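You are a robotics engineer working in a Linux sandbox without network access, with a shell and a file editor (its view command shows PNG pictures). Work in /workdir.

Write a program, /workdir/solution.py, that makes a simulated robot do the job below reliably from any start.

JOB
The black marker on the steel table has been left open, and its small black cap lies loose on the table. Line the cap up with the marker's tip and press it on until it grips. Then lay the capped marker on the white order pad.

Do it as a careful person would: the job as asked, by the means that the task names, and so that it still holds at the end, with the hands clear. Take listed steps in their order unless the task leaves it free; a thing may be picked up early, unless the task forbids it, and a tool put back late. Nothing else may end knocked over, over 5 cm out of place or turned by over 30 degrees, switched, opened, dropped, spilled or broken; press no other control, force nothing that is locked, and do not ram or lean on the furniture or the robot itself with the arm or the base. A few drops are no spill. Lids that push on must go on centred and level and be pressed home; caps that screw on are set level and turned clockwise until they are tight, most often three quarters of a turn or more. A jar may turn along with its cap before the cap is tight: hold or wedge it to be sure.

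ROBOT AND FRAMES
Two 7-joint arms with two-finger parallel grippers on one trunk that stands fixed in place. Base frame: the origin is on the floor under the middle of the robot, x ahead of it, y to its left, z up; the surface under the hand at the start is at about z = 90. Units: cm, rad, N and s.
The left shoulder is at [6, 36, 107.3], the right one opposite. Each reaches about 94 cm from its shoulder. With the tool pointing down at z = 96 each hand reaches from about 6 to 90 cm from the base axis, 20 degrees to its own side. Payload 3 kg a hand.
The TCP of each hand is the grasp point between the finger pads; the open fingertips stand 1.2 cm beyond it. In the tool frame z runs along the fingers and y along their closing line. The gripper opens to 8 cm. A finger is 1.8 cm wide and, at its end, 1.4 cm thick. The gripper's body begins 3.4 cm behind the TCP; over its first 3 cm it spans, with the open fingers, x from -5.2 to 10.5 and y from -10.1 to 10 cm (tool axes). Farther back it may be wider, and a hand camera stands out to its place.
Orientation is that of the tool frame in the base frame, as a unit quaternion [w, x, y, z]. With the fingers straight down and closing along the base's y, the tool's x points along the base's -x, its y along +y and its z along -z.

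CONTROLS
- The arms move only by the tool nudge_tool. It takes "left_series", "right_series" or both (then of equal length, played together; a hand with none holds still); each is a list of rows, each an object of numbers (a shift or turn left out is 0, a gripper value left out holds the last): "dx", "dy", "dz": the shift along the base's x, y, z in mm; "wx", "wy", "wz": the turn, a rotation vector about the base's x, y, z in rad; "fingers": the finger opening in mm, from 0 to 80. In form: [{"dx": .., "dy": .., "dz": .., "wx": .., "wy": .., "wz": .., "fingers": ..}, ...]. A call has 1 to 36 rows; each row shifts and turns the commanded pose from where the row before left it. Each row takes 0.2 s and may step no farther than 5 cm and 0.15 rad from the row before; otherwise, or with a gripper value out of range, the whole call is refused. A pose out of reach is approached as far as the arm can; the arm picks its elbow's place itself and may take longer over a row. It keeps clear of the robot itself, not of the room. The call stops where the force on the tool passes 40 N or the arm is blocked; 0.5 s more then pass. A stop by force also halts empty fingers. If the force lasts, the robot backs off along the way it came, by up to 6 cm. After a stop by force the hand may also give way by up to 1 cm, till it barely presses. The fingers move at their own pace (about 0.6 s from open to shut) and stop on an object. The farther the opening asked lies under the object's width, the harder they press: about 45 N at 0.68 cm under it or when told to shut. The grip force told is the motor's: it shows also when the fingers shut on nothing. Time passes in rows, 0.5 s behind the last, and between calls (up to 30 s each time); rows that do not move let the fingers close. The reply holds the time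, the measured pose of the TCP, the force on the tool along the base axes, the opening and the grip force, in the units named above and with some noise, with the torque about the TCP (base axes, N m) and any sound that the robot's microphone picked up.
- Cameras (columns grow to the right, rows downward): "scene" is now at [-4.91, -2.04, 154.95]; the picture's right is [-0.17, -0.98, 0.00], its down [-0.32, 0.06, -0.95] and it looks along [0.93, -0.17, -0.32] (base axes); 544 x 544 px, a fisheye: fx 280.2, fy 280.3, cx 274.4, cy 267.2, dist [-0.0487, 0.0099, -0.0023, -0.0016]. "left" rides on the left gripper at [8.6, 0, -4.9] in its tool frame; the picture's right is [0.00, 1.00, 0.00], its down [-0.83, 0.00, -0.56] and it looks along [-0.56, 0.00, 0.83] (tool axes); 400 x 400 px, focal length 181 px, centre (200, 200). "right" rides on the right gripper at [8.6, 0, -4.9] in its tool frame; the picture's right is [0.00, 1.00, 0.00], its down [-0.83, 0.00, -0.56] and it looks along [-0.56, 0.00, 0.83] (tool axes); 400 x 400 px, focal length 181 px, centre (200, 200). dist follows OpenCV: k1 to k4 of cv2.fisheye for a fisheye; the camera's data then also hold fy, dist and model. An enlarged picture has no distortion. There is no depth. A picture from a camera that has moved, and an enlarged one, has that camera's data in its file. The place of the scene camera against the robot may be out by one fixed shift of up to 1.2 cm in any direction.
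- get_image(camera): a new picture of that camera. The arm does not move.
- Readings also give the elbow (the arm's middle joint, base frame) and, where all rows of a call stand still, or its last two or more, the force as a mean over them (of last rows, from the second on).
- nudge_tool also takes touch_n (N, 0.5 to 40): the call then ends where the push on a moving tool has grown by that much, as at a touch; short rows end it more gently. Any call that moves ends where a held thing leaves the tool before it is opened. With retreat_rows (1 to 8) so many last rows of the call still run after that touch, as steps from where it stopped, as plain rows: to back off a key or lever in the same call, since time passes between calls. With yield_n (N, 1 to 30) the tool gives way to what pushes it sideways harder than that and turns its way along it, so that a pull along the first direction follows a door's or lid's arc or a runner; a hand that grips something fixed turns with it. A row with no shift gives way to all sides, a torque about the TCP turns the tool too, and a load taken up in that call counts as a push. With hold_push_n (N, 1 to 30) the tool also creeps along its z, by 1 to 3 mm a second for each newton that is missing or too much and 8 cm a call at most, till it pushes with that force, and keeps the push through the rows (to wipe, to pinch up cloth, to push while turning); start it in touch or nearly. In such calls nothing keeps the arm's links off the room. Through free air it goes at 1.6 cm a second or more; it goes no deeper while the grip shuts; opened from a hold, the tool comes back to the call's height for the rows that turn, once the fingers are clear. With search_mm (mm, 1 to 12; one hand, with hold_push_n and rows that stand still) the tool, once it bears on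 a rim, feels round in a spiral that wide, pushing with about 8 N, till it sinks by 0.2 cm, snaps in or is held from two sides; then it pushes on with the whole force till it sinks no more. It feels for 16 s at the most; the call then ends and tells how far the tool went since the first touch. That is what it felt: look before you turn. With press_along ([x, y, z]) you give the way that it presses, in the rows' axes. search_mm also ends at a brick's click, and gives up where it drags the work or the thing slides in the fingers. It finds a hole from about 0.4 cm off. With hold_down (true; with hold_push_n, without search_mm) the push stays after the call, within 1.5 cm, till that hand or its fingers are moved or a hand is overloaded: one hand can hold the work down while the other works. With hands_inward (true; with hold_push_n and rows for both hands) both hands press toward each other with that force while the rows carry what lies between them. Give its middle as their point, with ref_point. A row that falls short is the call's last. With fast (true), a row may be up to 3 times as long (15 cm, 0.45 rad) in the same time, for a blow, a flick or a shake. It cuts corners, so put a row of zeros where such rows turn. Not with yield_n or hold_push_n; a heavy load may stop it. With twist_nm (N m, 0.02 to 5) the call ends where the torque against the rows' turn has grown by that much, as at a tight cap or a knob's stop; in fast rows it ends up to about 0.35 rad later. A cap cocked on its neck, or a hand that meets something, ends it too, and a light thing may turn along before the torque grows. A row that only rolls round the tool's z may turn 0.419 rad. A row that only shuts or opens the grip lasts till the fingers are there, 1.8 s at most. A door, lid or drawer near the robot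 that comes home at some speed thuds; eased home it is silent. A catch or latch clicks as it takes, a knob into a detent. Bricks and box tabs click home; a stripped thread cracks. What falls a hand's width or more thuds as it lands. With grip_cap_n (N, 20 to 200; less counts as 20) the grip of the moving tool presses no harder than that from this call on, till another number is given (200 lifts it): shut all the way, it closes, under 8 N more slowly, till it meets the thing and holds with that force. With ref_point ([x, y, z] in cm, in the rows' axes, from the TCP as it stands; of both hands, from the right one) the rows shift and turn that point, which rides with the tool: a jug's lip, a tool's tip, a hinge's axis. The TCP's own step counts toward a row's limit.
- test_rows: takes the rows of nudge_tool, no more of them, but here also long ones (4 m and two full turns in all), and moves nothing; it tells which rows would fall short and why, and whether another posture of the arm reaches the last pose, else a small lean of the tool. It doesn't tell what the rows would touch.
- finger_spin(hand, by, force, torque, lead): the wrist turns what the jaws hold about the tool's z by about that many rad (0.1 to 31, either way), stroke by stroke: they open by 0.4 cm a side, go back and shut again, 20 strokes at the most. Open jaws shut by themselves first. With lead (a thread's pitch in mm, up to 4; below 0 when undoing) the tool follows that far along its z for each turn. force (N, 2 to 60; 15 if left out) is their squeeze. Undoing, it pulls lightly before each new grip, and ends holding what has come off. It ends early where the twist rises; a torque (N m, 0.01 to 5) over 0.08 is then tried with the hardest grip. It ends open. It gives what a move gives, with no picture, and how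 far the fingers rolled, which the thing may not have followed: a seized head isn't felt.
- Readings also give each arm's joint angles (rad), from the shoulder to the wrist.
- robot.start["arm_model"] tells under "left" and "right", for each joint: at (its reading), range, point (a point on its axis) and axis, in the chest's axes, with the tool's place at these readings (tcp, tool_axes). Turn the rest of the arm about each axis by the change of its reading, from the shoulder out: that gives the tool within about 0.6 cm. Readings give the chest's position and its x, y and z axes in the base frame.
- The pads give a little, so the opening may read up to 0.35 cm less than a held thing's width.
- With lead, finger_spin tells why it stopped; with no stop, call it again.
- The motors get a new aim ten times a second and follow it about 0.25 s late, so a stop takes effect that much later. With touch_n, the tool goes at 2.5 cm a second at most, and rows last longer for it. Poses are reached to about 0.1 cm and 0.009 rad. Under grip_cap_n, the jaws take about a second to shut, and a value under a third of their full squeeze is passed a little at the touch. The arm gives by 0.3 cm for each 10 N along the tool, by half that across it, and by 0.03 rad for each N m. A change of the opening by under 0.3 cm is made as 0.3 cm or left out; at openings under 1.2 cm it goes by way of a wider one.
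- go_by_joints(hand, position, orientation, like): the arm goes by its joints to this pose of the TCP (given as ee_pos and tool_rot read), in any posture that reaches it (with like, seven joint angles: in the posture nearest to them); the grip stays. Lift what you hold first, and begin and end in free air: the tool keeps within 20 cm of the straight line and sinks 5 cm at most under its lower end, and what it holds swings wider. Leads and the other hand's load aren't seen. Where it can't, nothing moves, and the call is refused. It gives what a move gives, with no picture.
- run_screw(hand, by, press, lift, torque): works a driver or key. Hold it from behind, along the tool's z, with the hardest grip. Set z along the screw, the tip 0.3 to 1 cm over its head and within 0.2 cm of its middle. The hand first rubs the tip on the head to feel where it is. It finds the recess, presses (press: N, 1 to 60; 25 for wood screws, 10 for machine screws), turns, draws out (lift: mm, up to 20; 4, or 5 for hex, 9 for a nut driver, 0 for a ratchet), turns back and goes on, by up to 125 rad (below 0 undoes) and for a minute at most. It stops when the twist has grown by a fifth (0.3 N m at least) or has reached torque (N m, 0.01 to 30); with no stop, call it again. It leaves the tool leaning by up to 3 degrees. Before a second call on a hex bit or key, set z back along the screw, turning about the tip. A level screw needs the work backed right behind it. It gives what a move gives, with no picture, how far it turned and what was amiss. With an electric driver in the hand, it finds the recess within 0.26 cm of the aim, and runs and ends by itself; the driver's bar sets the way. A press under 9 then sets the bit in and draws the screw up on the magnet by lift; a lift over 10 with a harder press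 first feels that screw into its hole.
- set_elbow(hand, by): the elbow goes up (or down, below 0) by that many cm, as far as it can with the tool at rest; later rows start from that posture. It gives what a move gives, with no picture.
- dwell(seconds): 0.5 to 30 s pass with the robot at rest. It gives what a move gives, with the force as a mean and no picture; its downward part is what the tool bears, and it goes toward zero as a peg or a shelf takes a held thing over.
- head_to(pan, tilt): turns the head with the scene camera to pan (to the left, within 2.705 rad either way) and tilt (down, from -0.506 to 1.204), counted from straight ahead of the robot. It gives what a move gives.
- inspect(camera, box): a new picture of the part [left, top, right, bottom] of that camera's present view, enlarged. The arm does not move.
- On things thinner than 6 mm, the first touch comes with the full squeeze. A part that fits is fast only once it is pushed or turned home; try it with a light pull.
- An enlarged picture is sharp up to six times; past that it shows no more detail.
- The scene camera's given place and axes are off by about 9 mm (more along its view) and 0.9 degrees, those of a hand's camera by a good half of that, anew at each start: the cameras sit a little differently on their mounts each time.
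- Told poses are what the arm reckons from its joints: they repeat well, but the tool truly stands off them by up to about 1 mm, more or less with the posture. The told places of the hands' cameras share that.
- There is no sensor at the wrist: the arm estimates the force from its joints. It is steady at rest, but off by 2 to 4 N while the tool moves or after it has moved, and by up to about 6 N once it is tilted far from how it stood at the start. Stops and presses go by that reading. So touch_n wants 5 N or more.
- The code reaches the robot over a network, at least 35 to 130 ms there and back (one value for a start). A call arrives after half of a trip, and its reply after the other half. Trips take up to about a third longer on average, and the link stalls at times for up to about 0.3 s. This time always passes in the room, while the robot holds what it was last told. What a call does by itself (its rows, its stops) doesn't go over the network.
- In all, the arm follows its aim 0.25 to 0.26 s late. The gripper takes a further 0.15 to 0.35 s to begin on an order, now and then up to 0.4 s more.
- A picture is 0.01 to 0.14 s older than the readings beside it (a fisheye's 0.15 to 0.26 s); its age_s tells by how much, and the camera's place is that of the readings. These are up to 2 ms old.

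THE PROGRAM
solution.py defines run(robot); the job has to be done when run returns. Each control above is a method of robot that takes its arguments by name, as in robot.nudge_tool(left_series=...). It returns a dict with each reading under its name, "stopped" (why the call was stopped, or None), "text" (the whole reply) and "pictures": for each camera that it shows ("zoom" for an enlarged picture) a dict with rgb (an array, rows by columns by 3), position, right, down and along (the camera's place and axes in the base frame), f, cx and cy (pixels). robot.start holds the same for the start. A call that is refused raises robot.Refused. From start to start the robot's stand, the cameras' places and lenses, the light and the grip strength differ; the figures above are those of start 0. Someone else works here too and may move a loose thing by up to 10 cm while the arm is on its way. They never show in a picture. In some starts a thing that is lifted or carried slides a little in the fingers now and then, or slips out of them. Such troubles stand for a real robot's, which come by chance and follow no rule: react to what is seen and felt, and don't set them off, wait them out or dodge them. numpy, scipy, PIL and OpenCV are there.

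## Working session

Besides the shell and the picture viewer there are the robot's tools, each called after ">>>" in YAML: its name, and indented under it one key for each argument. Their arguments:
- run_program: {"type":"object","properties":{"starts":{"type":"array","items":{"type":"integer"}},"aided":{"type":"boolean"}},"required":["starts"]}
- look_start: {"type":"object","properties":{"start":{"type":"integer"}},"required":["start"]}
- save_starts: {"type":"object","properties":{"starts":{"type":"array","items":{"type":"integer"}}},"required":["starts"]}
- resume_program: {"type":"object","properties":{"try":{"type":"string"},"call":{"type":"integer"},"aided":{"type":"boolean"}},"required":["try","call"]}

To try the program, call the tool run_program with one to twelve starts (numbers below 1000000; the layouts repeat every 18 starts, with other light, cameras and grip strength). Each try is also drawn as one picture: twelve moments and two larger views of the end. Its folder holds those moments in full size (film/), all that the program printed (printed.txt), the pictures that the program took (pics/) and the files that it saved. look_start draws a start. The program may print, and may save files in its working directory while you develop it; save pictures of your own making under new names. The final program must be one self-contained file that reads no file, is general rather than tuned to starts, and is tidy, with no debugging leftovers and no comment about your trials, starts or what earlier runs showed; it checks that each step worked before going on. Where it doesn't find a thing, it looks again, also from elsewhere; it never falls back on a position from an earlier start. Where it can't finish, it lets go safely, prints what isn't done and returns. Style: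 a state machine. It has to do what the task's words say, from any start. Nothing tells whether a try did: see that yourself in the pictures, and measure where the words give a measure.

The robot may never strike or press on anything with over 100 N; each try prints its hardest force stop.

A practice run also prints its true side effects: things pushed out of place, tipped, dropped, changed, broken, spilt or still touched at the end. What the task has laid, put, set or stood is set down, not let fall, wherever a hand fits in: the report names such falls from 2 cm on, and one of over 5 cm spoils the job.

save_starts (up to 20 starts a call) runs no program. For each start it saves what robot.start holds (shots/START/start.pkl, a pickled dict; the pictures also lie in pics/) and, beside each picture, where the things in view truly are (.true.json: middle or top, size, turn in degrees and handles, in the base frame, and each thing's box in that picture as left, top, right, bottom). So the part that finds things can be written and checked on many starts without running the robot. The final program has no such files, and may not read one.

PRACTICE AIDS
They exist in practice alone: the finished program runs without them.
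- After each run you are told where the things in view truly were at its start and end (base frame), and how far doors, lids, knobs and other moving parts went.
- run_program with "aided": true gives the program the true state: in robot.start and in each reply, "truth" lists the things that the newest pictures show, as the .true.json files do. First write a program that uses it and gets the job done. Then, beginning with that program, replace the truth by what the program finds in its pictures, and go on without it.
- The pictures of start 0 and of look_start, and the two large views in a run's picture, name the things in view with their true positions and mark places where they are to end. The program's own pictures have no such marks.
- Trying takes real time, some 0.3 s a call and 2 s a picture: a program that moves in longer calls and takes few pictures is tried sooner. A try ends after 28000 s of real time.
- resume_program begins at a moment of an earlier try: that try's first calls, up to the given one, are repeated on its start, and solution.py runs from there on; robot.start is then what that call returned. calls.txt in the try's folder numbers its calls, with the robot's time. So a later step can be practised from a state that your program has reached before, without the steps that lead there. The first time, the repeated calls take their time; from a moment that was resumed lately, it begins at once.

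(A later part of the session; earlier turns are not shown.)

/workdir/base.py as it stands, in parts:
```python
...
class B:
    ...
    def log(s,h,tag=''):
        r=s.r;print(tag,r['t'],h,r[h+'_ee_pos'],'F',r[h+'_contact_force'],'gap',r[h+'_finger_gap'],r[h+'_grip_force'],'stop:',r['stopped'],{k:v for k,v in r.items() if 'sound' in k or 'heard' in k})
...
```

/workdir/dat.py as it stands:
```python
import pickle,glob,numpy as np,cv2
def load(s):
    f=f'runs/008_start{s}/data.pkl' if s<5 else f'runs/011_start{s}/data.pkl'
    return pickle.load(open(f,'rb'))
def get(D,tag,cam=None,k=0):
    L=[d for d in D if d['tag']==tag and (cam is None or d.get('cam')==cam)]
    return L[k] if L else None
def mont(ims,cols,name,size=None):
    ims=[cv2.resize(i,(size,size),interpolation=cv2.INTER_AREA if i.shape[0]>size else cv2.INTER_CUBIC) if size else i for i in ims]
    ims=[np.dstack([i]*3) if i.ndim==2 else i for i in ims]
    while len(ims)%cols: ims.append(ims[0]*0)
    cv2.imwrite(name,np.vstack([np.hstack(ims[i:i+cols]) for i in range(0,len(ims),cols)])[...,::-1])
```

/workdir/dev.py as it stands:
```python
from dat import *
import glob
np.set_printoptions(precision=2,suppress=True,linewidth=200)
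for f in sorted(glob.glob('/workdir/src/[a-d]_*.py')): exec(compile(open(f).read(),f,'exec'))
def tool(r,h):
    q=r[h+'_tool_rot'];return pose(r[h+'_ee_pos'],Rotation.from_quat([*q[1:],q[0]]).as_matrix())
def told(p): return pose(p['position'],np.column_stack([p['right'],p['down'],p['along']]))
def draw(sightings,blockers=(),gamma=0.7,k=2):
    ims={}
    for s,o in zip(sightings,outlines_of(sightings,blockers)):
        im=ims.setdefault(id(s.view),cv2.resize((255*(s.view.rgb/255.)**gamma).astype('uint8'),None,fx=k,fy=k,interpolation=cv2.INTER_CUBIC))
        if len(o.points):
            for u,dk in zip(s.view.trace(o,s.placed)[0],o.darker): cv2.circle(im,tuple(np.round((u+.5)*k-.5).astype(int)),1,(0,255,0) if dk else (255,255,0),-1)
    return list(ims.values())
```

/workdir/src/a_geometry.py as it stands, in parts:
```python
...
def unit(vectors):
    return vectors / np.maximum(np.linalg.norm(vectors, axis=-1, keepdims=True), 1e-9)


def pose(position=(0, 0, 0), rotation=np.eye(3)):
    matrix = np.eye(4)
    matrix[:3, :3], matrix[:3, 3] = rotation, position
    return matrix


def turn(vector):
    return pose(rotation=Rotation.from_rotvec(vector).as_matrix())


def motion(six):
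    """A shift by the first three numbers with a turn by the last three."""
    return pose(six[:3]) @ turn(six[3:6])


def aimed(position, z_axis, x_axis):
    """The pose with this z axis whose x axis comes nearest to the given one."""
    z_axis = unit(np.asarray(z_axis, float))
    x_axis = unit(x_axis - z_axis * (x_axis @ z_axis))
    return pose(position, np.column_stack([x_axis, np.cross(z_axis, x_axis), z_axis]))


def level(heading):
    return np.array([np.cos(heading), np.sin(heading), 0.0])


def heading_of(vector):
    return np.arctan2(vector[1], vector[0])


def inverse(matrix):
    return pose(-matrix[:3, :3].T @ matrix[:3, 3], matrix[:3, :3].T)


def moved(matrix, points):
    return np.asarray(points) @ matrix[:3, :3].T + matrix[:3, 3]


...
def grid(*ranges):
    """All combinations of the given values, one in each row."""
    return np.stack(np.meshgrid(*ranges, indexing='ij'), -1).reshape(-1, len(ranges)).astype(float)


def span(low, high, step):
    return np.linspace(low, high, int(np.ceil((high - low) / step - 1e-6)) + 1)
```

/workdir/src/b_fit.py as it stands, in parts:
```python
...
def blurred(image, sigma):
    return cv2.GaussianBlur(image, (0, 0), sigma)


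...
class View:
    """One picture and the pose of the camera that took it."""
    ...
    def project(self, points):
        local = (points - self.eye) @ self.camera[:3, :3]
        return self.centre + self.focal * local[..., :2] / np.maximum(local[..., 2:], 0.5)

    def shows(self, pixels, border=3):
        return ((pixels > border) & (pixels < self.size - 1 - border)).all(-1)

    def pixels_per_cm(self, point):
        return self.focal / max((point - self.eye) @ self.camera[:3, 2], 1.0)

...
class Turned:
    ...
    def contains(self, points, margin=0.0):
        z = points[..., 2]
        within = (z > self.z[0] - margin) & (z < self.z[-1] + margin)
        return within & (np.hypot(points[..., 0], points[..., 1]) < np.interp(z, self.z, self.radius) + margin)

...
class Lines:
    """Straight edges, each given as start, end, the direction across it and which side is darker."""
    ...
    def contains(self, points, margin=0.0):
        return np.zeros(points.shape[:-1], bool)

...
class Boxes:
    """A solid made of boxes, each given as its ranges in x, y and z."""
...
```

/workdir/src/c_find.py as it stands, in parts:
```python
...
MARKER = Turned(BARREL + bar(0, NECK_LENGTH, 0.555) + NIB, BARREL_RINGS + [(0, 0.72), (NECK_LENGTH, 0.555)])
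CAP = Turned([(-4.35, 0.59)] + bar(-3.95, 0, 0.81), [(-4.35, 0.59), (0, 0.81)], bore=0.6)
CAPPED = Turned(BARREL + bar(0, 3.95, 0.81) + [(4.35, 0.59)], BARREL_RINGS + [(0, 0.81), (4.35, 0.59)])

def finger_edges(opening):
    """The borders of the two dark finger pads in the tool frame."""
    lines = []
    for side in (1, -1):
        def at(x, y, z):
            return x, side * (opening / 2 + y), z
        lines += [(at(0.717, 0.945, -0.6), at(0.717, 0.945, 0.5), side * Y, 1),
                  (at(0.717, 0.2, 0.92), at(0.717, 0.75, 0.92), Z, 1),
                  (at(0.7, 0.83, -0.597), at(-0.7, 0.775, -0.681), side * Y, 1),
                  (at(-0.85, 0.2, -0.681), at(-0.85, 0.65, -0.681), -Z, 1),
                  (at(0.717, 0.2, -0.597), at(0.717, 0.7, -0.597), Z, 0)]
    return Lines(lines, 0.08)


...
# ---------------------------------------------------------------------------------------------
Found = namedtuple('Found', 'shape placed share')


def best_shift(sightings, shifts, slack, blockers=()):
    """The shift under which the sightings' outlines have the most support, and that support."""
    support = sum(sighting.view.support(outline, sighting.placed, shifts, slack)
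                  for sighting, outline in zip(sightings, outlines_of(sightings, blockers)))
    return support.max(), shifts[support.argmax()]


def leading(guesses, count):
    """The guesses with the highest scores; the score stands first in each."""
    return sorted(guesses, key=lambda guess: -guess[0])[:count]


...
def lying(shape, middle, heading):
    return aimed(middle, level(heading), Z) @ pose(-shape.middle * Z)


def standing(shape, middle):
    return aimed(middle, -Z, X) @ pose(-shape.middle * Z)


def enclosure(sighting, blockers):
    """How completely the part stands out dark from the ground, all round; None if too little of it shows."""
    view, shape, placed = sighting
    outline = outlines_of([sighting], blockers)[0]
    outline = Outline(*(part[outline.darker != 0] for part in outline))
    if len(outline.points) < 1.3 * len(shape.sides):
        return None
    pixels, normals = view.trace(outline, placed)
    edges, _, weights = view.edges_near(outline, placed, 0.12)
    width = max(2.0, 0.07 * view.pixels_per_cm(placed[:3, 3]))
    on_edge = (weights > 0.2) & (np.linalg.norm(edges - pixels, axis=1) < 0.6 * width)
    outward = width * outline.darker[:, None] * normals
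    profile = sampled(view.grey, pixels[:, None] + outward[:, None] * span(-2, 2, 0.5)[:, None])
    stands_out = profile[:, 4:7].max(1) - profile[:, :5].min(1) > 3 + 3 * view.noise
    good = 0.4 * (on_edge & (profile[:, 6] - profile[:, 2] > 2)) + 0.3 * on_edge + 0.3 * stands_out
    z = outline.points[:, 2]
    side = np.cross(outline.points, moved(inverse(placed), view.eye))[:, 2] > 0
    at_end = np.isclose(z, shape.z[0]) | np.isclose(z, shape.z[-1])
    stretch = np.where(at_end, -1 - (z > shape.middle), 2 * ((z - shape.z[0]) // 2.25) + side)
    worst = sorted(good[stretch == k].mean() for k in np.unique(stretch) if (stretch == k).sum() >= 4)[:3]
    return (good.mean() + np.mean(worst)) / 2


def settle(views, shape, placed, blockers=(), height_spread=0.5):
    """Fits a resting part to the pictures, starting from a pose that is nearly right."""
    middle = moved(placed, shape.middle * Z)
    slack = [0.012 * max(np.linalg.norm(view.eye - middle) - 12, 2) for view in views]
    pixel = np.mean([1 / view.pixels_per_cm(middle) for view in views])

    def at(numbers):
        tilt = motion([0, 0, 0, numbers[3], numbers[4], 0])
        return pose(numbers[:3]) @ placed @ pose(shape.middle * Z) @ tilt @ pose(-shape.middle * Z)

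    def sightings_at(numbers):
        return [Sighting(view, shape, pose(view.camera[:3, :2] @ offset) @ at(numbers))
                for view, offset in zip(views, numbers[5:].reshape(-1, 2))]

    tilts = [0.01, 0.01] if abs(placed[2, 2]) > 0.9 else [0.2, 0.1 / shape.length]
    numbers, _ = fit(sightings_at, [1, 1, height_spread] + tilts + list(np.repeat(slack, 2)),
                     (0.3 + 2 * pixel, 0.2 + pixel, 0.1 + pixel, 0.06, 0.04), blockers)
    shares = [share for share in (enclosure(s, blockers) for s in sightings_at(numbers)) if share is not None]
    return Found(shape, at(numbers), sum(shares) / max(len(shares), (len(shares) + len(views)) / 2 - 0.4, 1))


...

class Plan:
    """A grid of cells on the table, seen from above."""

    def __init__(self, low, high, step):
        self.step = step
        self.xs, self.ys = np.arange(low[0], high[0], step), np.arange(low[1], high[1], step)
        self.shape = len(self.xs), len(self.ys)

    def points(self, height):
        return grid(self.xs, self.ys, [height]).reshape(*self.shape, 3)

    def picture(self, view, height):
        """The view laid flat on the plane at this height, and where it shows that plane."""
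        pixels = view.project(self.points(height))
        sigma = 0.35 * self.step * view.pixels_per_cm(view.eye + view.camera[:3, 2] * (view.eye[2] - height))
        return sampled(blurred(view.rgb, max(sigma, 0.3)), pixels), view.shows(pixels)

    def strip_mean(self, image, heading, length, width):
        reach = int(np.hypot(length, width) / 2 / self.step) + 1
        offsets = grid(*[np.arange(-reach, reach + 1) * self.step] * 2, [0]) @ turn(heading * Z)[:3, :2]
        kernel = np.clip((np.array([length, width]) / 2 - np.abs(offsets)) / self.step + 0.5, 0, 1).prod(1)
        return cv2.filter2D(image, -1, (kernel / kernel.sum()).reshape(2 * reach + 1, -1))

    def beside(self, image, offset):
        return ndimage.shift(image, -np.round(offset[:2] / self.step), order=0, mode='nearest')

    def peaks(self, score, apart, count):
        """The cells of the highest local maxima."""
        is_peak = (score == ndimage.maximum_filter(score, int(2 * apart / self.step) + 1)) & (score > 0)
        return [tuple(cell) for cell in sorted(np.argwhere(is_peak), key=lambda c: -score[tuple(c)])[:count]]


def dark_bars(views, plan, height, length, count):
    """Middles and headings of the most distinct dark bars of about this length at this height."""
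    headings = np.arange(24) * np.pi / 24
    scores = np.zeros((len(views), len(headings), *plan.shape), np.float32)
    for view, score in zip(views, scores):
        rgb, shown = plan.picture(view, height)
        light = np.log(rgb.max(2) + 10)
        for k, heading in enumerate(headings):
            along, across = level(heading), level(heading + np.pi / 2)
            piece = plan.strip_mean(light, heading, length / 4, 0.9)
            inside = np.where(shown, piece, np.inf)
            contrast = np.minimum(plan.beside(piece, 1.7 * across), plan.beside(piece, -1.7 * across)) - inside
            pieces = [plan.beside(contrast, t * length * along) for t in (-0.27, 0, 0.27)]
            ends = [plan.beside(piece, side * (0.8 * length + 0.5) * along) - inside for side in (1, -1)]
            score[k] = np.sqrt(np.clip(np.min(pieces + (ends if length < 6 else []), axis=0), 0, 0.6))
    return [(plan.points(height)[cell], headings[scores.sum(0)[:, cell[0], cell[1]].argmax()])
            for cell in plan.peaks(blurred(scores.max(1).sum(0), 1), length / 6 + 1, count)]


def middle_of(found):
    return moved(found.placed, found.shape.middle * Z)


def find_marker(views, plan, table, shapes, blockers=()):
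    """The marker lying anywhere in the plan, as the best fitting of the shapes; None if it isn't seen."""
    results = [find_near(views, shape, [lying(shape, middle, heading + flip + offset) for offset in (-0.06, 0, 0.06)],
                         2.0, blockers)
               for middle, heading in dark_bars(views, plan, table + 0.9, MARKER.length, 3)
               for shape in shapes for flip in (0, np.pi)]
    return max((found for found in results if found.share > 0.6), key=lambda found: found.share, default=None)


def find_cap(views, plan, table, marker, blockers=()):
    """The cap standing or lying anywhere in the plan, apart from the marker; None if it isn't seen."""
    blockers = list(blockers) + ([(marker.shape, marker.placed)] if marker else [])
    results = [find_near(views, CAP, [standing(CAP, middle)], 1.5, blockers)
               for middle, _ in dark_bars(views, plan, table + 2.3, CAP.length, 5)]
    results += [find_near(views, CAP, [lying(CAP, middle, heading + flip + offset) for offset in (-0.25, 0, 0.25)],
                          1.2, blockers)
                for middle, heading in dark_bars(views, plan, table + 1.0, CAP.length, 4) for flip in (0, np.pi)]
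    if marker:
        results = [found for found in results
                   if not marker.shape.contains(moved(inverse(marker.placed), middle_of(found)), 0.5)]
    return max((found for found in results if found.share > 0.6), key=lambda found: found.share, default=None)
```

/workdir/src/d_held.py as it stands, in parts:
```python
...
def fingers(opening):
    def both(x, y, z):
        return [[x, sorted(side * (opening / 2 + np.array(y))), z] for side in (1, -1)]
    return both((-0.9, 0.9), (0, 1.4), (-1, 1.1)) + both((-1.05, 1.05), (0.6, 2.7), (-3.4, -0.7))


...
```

```bash
cd /workdir; python - <<'E'
p='src/c_find.py';s=open(p).read()
s=s.replace('''+ 0.3 * on_edge + 0.3 * stands_out
''','''+ 0.3 * on_edge + 0.3 * stands_out
    good *= profile[:, :5].min(1) < 1.5 * np.median(profile[:, 0]) + 10
''')
i=s.index('def middle_of')
s=s[:i]+'''def middle_of(found):
    return moved(found.placed, found.shape.middle * Z)


def part_guesses(view, plan, shapes):
    """Places in the plan where the view shows something like one of the shapes, each with its likely poses."""
    length = shapes[0].length
    guesses = [(middle, shape, [lying(shape, middle, heading + flip + offset / length) for offset in (-0.9, 0, 0.9)])
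               for middle, heading in dark_bars(view, plan, TABLE + 0.9, length, 6)
               for shape in shapes for flip in (0, np.pi)]
    if CAP in shapes:
        guesses += [(middle, CAP, [standing(CAP, middle)]) for middle, _ in dark_bars(view, plan, TABLE + 2.3, length, 6)]
    return guesses


def find_part(view, plan, shapes, blockers):
    """The best fit of one of the shapes resting anywhere in the plan, apart from the blockers."""
    results = [find_near(view, shape, poses, 1 + shape.length / 12, blockers)
               for _, shape, poses in part_guesses(view, plan, shapes)]
    results = [found for found in results
               if not any(shape.contains(moved(inverse(placed), middle_of(found)), 0.5) for shape, placed in blockers)]
    return max(results, key=lambda found: found.share, default=NOT_FOUND)


def find_pad(view, plan, blockers):
    """The best fit of the order pad, a light rectangle, anywhere in the plan."""
    rgb, shown = plan.picture(view, TABLE + PAD_HEIGHT)
    light = np.log(rgb.min(2) + 10)
    headings = span(-np.pi / 2, np.pi / 2, 0.08)
    scores = np.zeros((len(headings), *plan.shape))
    for heading, score in zip(headings, scores):
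        for quarter, (reach, length) in enumerate([PAD_SIZE, PAD_SIZE[::-1]] * 2):
            outward = level(heading + quarter * np.pi / 2)
            strip = np.where(shown, plan.strip_mean(light, heading_of(outward), 1.0, length - 2), np.nan)
            step = plan.beside(strip, (reach / 2 - 0.7) * outward) - plan.beside(strip, (reach / 2 + 0.7) * outward)
            score += np.clip(np.nan_to_num(step), -0.05, 0.2)
    results = []
    for cell in plan.peaks(scores.max(0), 2.0, 5):
        start = pose(plan.points(TABLE + PAD_HEIGHT)[cell]) @ turn(headings[scores[:, cell[0], cell[1]].argmax()] * Z)

        def at(numbers):
            return start @ motion([*numbers[:3], 0, 0, numbers[3]])

        numbers, shares = fit(lambda n: [Sighting(view, side, at(n)) for side in PAD_SIDES],
                              [1, 1, 0.3, 0.1], (1.2, 0.8, 0.5, 0.4, 0.3), blockers)
        results.append(Found(None, at(numbers), shares.mean()))
    return max(results, key=lambda found: found.share, default=NOT_FOUND)
'''
# single-view forms
i=s.index('def settle');j=s.index('class Plan')
s=s[:i]+'''def settle(view, shape, placed, blockers):
    """Fits a resting part to the picture, starting from a pose that is nearly right."""
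    pixel = 1 / view.pixels_per_cm(placed[:3, 3])

    def at(numbers):
        tilt = motion([0, 0, 0, numbers[3], numbers[4], 0])
        return pose(numbers[:3]) @ placed @ pose(shape.middle * Z) @ tilt @ pose(-shape.middle * Z)

    tilts = [0.01, 0.01] if stands(placed) else [0.2, 0.1 / shape.length]
    numbers, _ = fit(lambda n: [Sighting(view, shape, at(n))], [1, 1, 0.5] + tilts,
                     (0.3 + 2 * pixel, 0.2 + pixel, 0.1 + pixel, 0.06, 0.04), blockers)
    return Found(shape, at(numbers), enclosure(Sighting(view, shape, at(numbers)), blockers))


def find_near(view, shape, poses, radius, blockers):
    """The best fit of a resting part within radius of any of the given poses."""
    def shifted(placed, shifts, slack):
        support, shift = best_shift([Sighting(view, shape, placed)], shifts, slack, blockers)
        return support, pose(shift) @ placed

    slack = max(0.1, radius / 12)
    around = grid(span(-radius, radius, slack), span(-radius, radius, slack), [0])
    results = []
    for _, placed in leading([shifted(placed, around, slack) for placed in poses], 2):
        results.append(settle(view, shape, placed, blockers))
        placed = results[-1].placed
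        if not stands(placed):
            lengthwise = span(-3, 3, 0.04)[:, None] * placed[:3, 2]
            results.append(settle(view, shape, shifted(placed, lengthwise, 0.04)[1], blockers))
    return max(results, key=lambda found: found.share)


'''+s[j:]
i=s.index('def dark_bars');j=s.index('def middle_of')
s=s[:i]+'''def dark_bars(view, plan, height, length, count):
    """Middles and headings of the most distinct dark bars of about this length at this height."""
    rgb, shown = plan.picture(view, height)
    light = np.log(rgb.max(2) + 10)
    headings = np.arange(24) * np.pi / 24
    scores = np.zeros((len(headings), *plan.shape), np.float32)
    for heading, score in zip(headings, scores):
        along, across = level(heading), level(heading + np.pi / 2)
        piece = plan.strip_mean(light, heading, length / 4, 0.9)
        inside = np.where(shown, piece, np.inf)
        contrast = np.minimum(plan.beside(piece, 1.7 * across), plan.beside(piece, -1.7 * across)) - inside
        pieces = [plan.beside(contrast, t * length * along) for t in (-0.27, 0, 0.27)]
        ends = [plan.beside(piece, side * (0.8 * length + 0.5) * along) - inside for side in (1, -1)]
        score[:] = np.sqrt(np.clip(np.min(pieces + (ends if length < 6 else []), axis=0), 0, 0.4))
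    return [(plan.points(height)[cell], headings[blurred_scores.argmax()])
            for cell in plan.peaks(blurred(scores.max(0), 1), length / 6 + 1, count)
            for blurred_scores in [ndimage.gaussian_filter1d(scores[:, cell[0], cell[1]], 1, mode='wrap')]]


'''+s[j:]
s=s.replace('''; None if too little of it shows."""''','''."""''').replace('''len(shape.sides):
        return None''','''len(shape.sides):
        return 0.0''')
s=s.replace('''def enclosure(''','''def stands(placed):
    return abs(placed[2, 2]) > 0.9


def enclosure(''')
s=s.replace('''Found = namedtuple('Found', 'shape placed share')
''','''Found = namedtuple('Found', 'shape placed share')
NOT_FOUND = Found(None, None, 0.0)
''')
s=s.replace('''

def finger_edges''','''
TABLE = 90.0
PAD_SIZE, PAD_HEIGHT = np.array([19.7, 12.2]), 0.75
PAD_CORNERS = [(*(signs * PAD_SIZE / 2), 0) for signs in ((1, 1), (-1, 1), (-1, -1), (1, -1))]
PAD_SIDES = [Lines([(start, end, unit(np.add(start, end)), -1)], 0.3)
             for start, end in zip(PAD_CORNERS, PAD_CORNERS[1:] + PAD_CORNERS[:1])]


def finger_edges''')
open(p,'w').write(s)
E
cat > t_find2.py <<'E'
from dev import *
import time,dev
CAL=pickle.load(open('cal.pkl','rb'))
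_fn=dev.find_near;ALL=[]
def hook(*a,**k):
    f=_fn(*a,**k);ALL.append(f);return f
dev.find_near=hook
for s in range(1,17):
    D=load(s);out=str(s);t0=time.time()
    for tag,h in (('markfar','right'),('marknear','right'),('capnear','left'),('end','right')):
        d=get(D,tag,k=-1)
        if d is None or 'marker' not in d['truth']: continue
        T=tool(d['r'],h);V=View(d['pic'],T@CAL[s,h]);bl=[(Boxes(fingers(4)),T)]
        c=np.array(d['truth']['marker' if h=='right' else 'marker cap']['centre']);plan=Plan(c-12,c+12,.25);ALL.clear()
        f=find_part(V,plan,[MARKER,CAPPED] if h=='right' else [CAP],bl)
        far=max([x.share for x in ALL if np.linalg.norm(middle_of(x)-c)>4]+[0])
        out+=f" | {(middle_of(f)-c).round(1)} "+' '.join(f"{x.share:.2f}{'C' if x.shape is CAPPED else 'S' if x.placed[2,2]<-.9 else ''}" for x in sorted(ALL,key=lambda x:-x.share)[:2])+f' ({far:.2f})'
    print(out,round(time.time()-t0))
E
cat > t_pad.py <<'E'
from dev import *
import time,dev
CAL=pickle.load(open('cal.pkl','rb'))
_F=dev.Found;ALL=[]
def hook(*a): ALL.append(_F(*a));return ALL[-1]
dev.Found=hook
for s in range(1,17):
    D=load(s);out=str(s);t0=time.time()
    for tag,h in (('survey','left'),('surveyF','right'),('padF','right'),('padF2','right'),('end','right')):
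        d=get(D,tag,h)
        if d is None or 'order pad' not in d['truth']: continue
        T=tool(d['r'],h);V=View(d['pic'],T@CAL[s,h]);bl=[(Boxes(fingers(d['r'][h+'_finger_gap'])),T)]
        if 'pad' in tag: bl+=[(CAPPED,T@aimed([-5.8,0,.65],-X,Y))]
        c=np.array(d['truth']['order pad']['centre']);plan=Plan((45,-45),(100,45),.4);ALL.clear()
        f=find_pad(V,plan,bl);far=max([x.share for x in ALL if np.linalg.norm(x.placed[:3,3]-c)>3]+[0])
        out+=f" | {(f.placed[:3,3]-c).round(1)} {np.degrees(heading_of(f.placed[:3,0])):.0f} {f.share:.2f} ({far:.2f})"
    print(out,round(time.time()-t0))
E
python t_find2.py > /tmp/o1 & python t_pad.py; wait; cat /tmp/o1
```

```text
1 | [-0.1  0.1 -0. ] 24 0.97 (0.18) | [ 0.1 -0.3  0.5] 24 0.92 (0.00) | [-12.3   7.1  -0. ] -23 0.22 (0.22) | [-6.  -6.8 -0.2] -66 0.40 (0.40) | [0.2 0.  0.2] 24 0.96 (0.00) 3
2 | [-0.1  0.3  0.1] 24 0.97 (0.00) | [ 0.2 -0.2  0.3] 24 0.97 (0.00) 1
3 | [ 0.   0.1 -0.1] 24 0.97 (0.00) | [-0.1 -0.2  0.4] 25 0.97 (0.00) | [-12.5   4.5   0.1] -84 0.35 (0.35) | [-4.8 -1.  -0.2] 80 0.34 (0.34) | [0.2 0.1 0.1] 24 0.96 (0.00) 3
4 | [-12.1 -18.7  -0.2] -43 0.35 (0.35) | [-0.3 -0.   0.4] 24 0.94 (0.00) 1
5 | [-0.   0.   0.2] 24 0.98 (0.00) | [ 0.2 -0.1  0.1] 24 0.96 (0.00) | [-7.3 -6.8 -0.6] -77 0.39 (0.39) | [-7.4 -4.2 -0.2] -62 0.29 (0.29) | [0.2 0.1 0.1] 24 0.96 (0.00) 3
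6 | [ 0.1 -0.1  0. ] 23 0.97 (0.00) | [ 0.  -0.1  0.3] 24 0.96 (0.00) | [-5.6 -2.5  0. ] 24 0.44 (0.44) | [-6.2 -6.9  0. ] -67 0.37 (0.37) | [0.1 0.1 0.2] 24 0.96 (0.00) 3
7 | [0.5 0.1 0.3] 24 0.97 (0.00) | [ 0.  -0.   0.3] 24 0.95 (0.00) | [-13.6   4.4   0.8] -81 0.24 (0.24) | [-4.6 -1.5 -0. ] 74 0.33 (0.33) | [ 0.1  0.1 -0. ] 24 0.96 (0.56) 3
8 | [ 0.5 -0.1  0.3] 24 0.97 (0.00) | [ 0.3 -0.3  0.3] 24 0.95 (0.00) | [-5.2 -2.8  0.4] 40 0.30 (0.30) | [-8.7 -2.6 -0.4] -46 0.32 (0.32) | [-4.1  2.9  0. ] -42 0.27 (0.27) 3
9 | [ 0.  -0.1  0.1] 23 0.97 (0.00) | [ 0.1 -0.2  0.1] 24 0.97 (0.00) 1
10 | [-0.2  0.3  0.1] 24 0.97 (0.19) | [-0.1 -0.1  0.4] 24 0.95 (0.00) | [-11.3  -2.3   0.1] -45 0.30 (0.30) | [-4.6 -2.   0.1] 24 0.61 (0.61) | [-0.   0.1  0.2] 24 0.96 (0.00) 3
11 | [ 0.1 -0.   0.1] 24 0.97 (0.00) | [-0.2 -0.1  0.6] 25 0.94 (0.00) | [-9.5  8.8 -0.2] 79 0.23 (0.23) | [-6.3 -7.1 -0.3] -65 0.38 (0.38) | [0.1 0.2 0.2] 25 0.96 (0.00) 3
12 | [0.1 0.2 0. ] 24 0.97 (0.00) | [-0.  0. -0.] 24 0.96 (0.00) | [-13.3   4.4   0.6] -82 0.32 (0.32) | [-8.2 -4.3 -0.4] -66 0.35 (0.35) | [0.1 0.1 0. ] 24 0.96 (0.00) 3
13 | [0.1 0.1 0.1] 24 0.97 (0.00) | [ 0.3 -0.3  0. ] 24 0.95 (0.00) 1
14 | [0.2 0.  0.2] 24 0.97 (0.00) | [0.2 0.1 0.2] 25 0.95 (0.00) 1
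15 | [0.  0.1 0.2] 24 0.97 (0.00) | [ 0.2 -0.1  0.3] 25 0.94 (0.00) | [-3.2 -1.4  0.1] 24 0.52 (0.52) | [-8.1 -0.4  0.1] -56 0.40 (0.40) | [0.2 0.1 0.3] 24 0.96 (0.47) 3
16 | [ 0.1 -0.   0.1] 24 0.98 (0.00) | [-0.1  0.1  0.2] 25 0.95 (0.00) | [-7.5  6.6 -0.4] 38 0.26 (0.26) | [-8.2  5.5 -0. ] 66 0.26 (0.26) | [0.1 0.2 0.1] 25 0.96 (0.00) 3
1 | [ 0.1 -0.1  0.3] 0.92 0.62 (0.62) | [ 0.1 -0.   0.1] 0.73 0.55C (0.22) | [-0.  0.  0.] 0.94S 0.70 (0.70) | [ 0.8 -0.1  0.1] 0.76C 0.69C (0.36) 13
2 | [ 0.  -0.1  0.3] 0.83 0.59 (0.59) | [ 0.1 -0.1  0.2] 0.68 0.52 (0.32) | [0.  0.1 0. ] 0.92S 0.65 (0.65) 8
3 | [0.1 0.1 0.1] 0.94 0.63 (0.49) | [ 0.2  0.  -0. ] 0.73 0.45 (0.45) | [-0.  0.  0.] 0.96S 0.53 (0.53) | [ 0.9 -0.  -0.2] 0.73C 0.69C (0.31) 11
4 | [0.  0.1 0.1] 0.97 0.58 (0.53) | [0.2 0.1 0.1] 0.75 0.52 (0.45) | [ 0.2 -0.  -0. ] 0.97S 0.69 (0.69) 8
5 | [0.2 0.1 0.1] 0.94 0.60 (0.47) | [0.1 0.1 0.1] 0.71 0.51 (0.43) | [0.  0.  0.1] 0.94S 0.70 (0.58) | [ 0.9  0.1 -0.1] 0.73C 0.67C (0.30) 11
6 | [0.1 0.1 0.2] 0.94 0.58 (0.54) | [0.3 0.1 0.1] 0.75 0.52 (0.33) | [ 0.1 -0.   0.1] 0.98S 0.70 (0.70) | [ 0.8  0.  -0.2] 0.77C 0.70C (0.27) 11
7 | [-0.   0.1  0.2] 0.96 0.63 (0.52) | [-0.2 -0.   0.3] 0.77 0.56 (0.56) | [ 0.2 -0.1  0.2] 0.93S 0.60 (0.60) | [ 0.7 -0.  -0.3] 0.83C 0.69C (0.28) 11
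8 | [ 0.2 -0.   0.1] 0.86 0.59C (0.19) | [ 0.2 -0.   0.1] 0.70 0.54C (0.21) | [ 0.1 -0.   0. ] 0.97S 0.69 (0.69) | [ 0.2 -0.1  0.1] 0.98 0.56 (0.37) 11
9 | [0.2 0.  0.1] 0.65 0.59C (0.21) | [ 0.1 -0.  -0. ] 0.61 0.53C (0.28) | [ 0.  -0.   0.1] 0.95S 0.71 (0.71) 8
10 | [0.1 0.2 0.1] 0.94 0.67C (0.50) | [0.2 0.1 0.1] 0.87 0.56 (0.40) | [0.1 0.  0. ] 0.92S 0.69 (0.69) | [0.6 0.1 0.1] 0.69C 0.64C (0.31) 11
11 | [0.  0.1 0.2] 0.94 0.65 (0.58) | [ 0.2 -0.   0.1] 0.74 0.59 (0.28) | [0.1 0.  0.1] 0.97S 0.66 (0.66) | [ 0.8  0.1 -0.1] 0.77C 0.63C (0.28) 11
12 | [0. 0. 0.] 0.95 0.63 (0.50) | [0.2 0.1 0. ] 0.74 0.52 (0.43) | [0.1 0.  0. ] 0.96S 0.65 (0.50) | [ 0.7  0.  -0.1] 0.76C 0.61C (0.30) 11
13 | [-0.3 -0.1 -0.1] 0.83 0.52 (0.37) | [-0.2 -0.1  0. ] 0.85 0.56 (0.30) | [0. 0. 0.] 0.96S 0.59 (0.59) 6
14 | [0.2 0.2 0.3] 0.66 0.60 (0.47) | [-0.4 -0.1  0.5] 0.72 0.55C (0.21) | [ 0.1 -0.1  0.1] 0.95S 0.59 (0.59) 8
15 | [0.2 0.2 0.3] 0.94 0.65 (0.51) | [0.2 0.1 0.1] 0.84 0.57 (0.49) | [-0. -0.  0.] 0.96S 0.67 (0.67) | [0.4 0.1 0.1] 0.98 0.59 (0.28) 11
16 | [0.1 0.2 0.1] 0.96 0.64 (0.53) | [0.2 0.1 0. ] 0.80 0.58 (0.32) | [ 0.1 -0.  -0. ] 0.96S 0.74 (0.74) | [ 0.8  0.2 -0. ] 0.77C 0.75C (0.27) 11
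```

```bash
cd /workdir; python - <<'E'
p='src/c_find.py';s=open(p).read()
s=s.replace("score += np.clip(np.nan_to_num(step), -0.05, 0.2)","score += np.minimum(np.abs(np.nan_to_num(step)), 0.2)")
s=s.replace("unit(np.add(start, end)), -1)], 0.3)","unit(np.add(start, end)), 0)], 0.3)")
s=s.replace("plan.peaks(scores.max(0), 2.0, 5)","plan.peaks(scores.max(0), 2.0, 12)")
open(p,'w').write(s)
E
sed -i "s/('padF','right'),('padF2','right'),/('surveyF','left'),('survey','right'),/" t_pad.py; python t_pad.py
cat > t_dbg.py <<'E'
from dev import *
CAL=pickle.load(open('cal.pkl','rb'));ims=[]
for s in (1,5,10,16):
    D=load(s);h='right';d=get(D,'end',k=-1);T=tool(d['r'],h);V=View(d['pic'],T@CAL[s,h]);bl=[(Boxes(fingers(4)),T)]
    c=np.array(d['truth']['marker']['centre']);plan=Plan(c-12,c+12,.25)
    f=find_part(V,plan,[CAPPED],bl);im=draw([Sighting(V,f.shape,f.placed)],bl,1.0,4)[0];u=(V.project(middle_of(f))*4).astype(int);ims+=[im[u[1]-500:u[1]+400,u[0]-150:u[0]+150]]
    print(f.share,np.array(d['truth']['marker cap']['centre'])-c,find_part(V,plan,[MARKER],bl).share)
cv2.imwrite('/tmp/a.png',np.hstack(ims)[...,::-1])
E
python t_dbg.py
```

```text
1 | [-20.4  -8.6  -0.7] 58 0.36 (0.36) | [-18.3 -24.7   0. ] -87 0.58 (0.58) | [-18.1  -9.7  -1.1] -89 0.75 (0.75) | [-24.9 -43.1  -0. ] -32 0.25 (0.25) | [0.2 0.  0.2] 24 0.96 (0.59) 3
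2 | [-11.7 -13.6   0.4] -68 0.36 (0.36) | [-19.5 -33.2   0. ] 27 0.43 (0.43) | [-10.4 -20.8   0.3] -65 0.49 (0.49) | [-20.6 -33.7   0.2] 27 0.36 (0.36) 3
3 | [ 0.   0.1 -0.1] 24 0.97 (0.65) | [-0.1 -0.2  0.4] 25 0.97 (0.38) | [-15.6 -24.   -0.1] -67 0.44 (0.44) | [-20.9 -24.9   0.2] 54 0.28 (0.28) | [0.2 0.1 0.1] 24 0.96 (0.72) 3
4 | [-20.   -8.7  -0.4] 55 0.36 (0.36) | [-18.2 -29.4  -1.2] -89 0.65 (0.65) | [-17.7  -9.4  -0.7] -89 0.73 (0.73) | [-24.4 -43.5  -0.2] -32 0.26 (0.26) 3
5 | [-0.   0.   0.2] 24 0.98 (0.54) | [ 0.2 -0.1  0.1] 24 0.96 (0.00) | [ -8.3 -25.4  -0.7] -69 0.42 (0.42) | [  2.6 -46.3  -1.6] -64 0.49 (0.49) | [0.2 0.1 0.1] 24 0.96 (0.66) 3
6 | [-7.2 14.2  0.7] -67 0.61 (0.61) | [ 0.  -0.1  0.3] 24 0.96 (0.00) | [ 0.2 -0.   0.1] 23 1.00 (0.51) | [ -9.  -38.1   0. ] -46 0.16 (0.16) | [0.1 0.1 0.2] 24 0.96 (0.58) 3
7 | [-15.3  -3.7   0.1] -66 0.41 (0.41) | [ 0.  -0.   0.3] 24 0.96 (0.00) | [-17.7 -22.2  -0.2] -87 0.58 (0.58) | [-15.  -26.4  -0.5] -64 0.43 (0.43) | [ 0.1  0.1 -0. ] 24 0.96 (0.58) 3
8 | [ 0.5 -0.1  0.3] 24 0.97 (0.54) | [ 0.3 -0.3  0.3] 24 0.96 (0.00) | [ -7.7 -25.5  -0.7] -67 0.39 (0.39) | [  2.7 -46.4  -1.5] -63 0.53 (0.53) | [-2.4  5.3 -0. ] -0 0.48 (0.48) 3
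9 | [ 0.  -0.1  0.1] 23 0.97 (0.47) | [ 0.1 -0.2  0.1] 24 0.97 (0.00) | [ -7.9 -21.9   0.1] -66 0.51 (0.51) | [ -8.9 -38.5   0.1] -46 0.18 (0.18) 3
10 | [-12.2 -13.5  -0.2] -72 0.23 (0.23) | [-0.1 -0.1  0.4] 24 0.96 (0.00) | [-18.2 -21.2   0.6] -88 0.63 (0.63) | [-10.2 -41.9  -0.5] 27 0.46 (0.46) | [-0.   0.1  0.2] 24 0.96 (0.70) 3
11 | [ 0.1 -0.   0.1] 24 0.97 (0.19) | [-0.2 -0.1  0.6] 25 0.94 (0.00) | [ -7.4 -24.6  -0.1] -74 0.50 (0.50) | [31.7  5.9  0.4] 30 0.42 (0.42) | [-3.3 -1.4 -0. ] 24 0.65 (0.65) 3
12 | [-15.2  -4.7   0.1] -66 0.47 (0.47) | [-0.  0. -0.] 24 0.97 (0.37) | [-17.9 -21.5  -0.1] -87 0.59 (0.59) | [-10.1 -41.8  -0.2] 27 0.48 (0.48) | [-3.4 -1.5 -0.1] 24 0.68 (0.68) 3
13 | [0.1 0.1 0.1] 24 0.97 (0.55) | [ 0.3 -0.3  0. ] 24 0.95 (0.00) | [0.  0.1 0.2] 24 1.00 (0.37) | [ -5.7 -43.7   0.1] -64 0.42 (0.42) 3
14 | [0.2 0.  0.2] 24 0.97 (0.55) | [0.2 0.1 0.2] 25 0.95 (0.00) | [-11.1 -22.7   0. ] 24 0.45 (0.45) | [ 26.6 -39.4   0.6] 60 0.40 (0.40) 3
15 | [-6.9 14.4 -0.4] -67 0.53 (0.53) | [ 0.2 -0.1  0.3] 25 0.95 (0.00) | [0.  0.1 0.3] 24 1.00 (0.31) | [ -5.1 -43.5   0. ] -63 0.42 (0.42) | [-3.   5.4 -0.1] 0 0.55 (0.55) 3
16 | [ 0.1 -0.   0.1] 24 0.98 (0.58) | [-0.1  0.1  0.2] 25 0.95 (0.00) | [-12.4 -25.3   0.5] 18 0.35 (0.35) | [ 26.6 -39.7  -0. ] 46 0.47 (0.47) | [0.1 0.2 0.1] 25 0.96 (0.58) 3
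0.755980821346675 [ 5.6 -0.1  0.1] 0.5445823784059078
0.7335246037673222 [ 5.6 -0.1  0.1] 0.550388337153043
0.6895215201465201 [ 5.6 -0.1  0.1] 0.4881143366437484
0.7736793669530243 [ 5.6 -0.1  0. ] 0.6361930091185409
```

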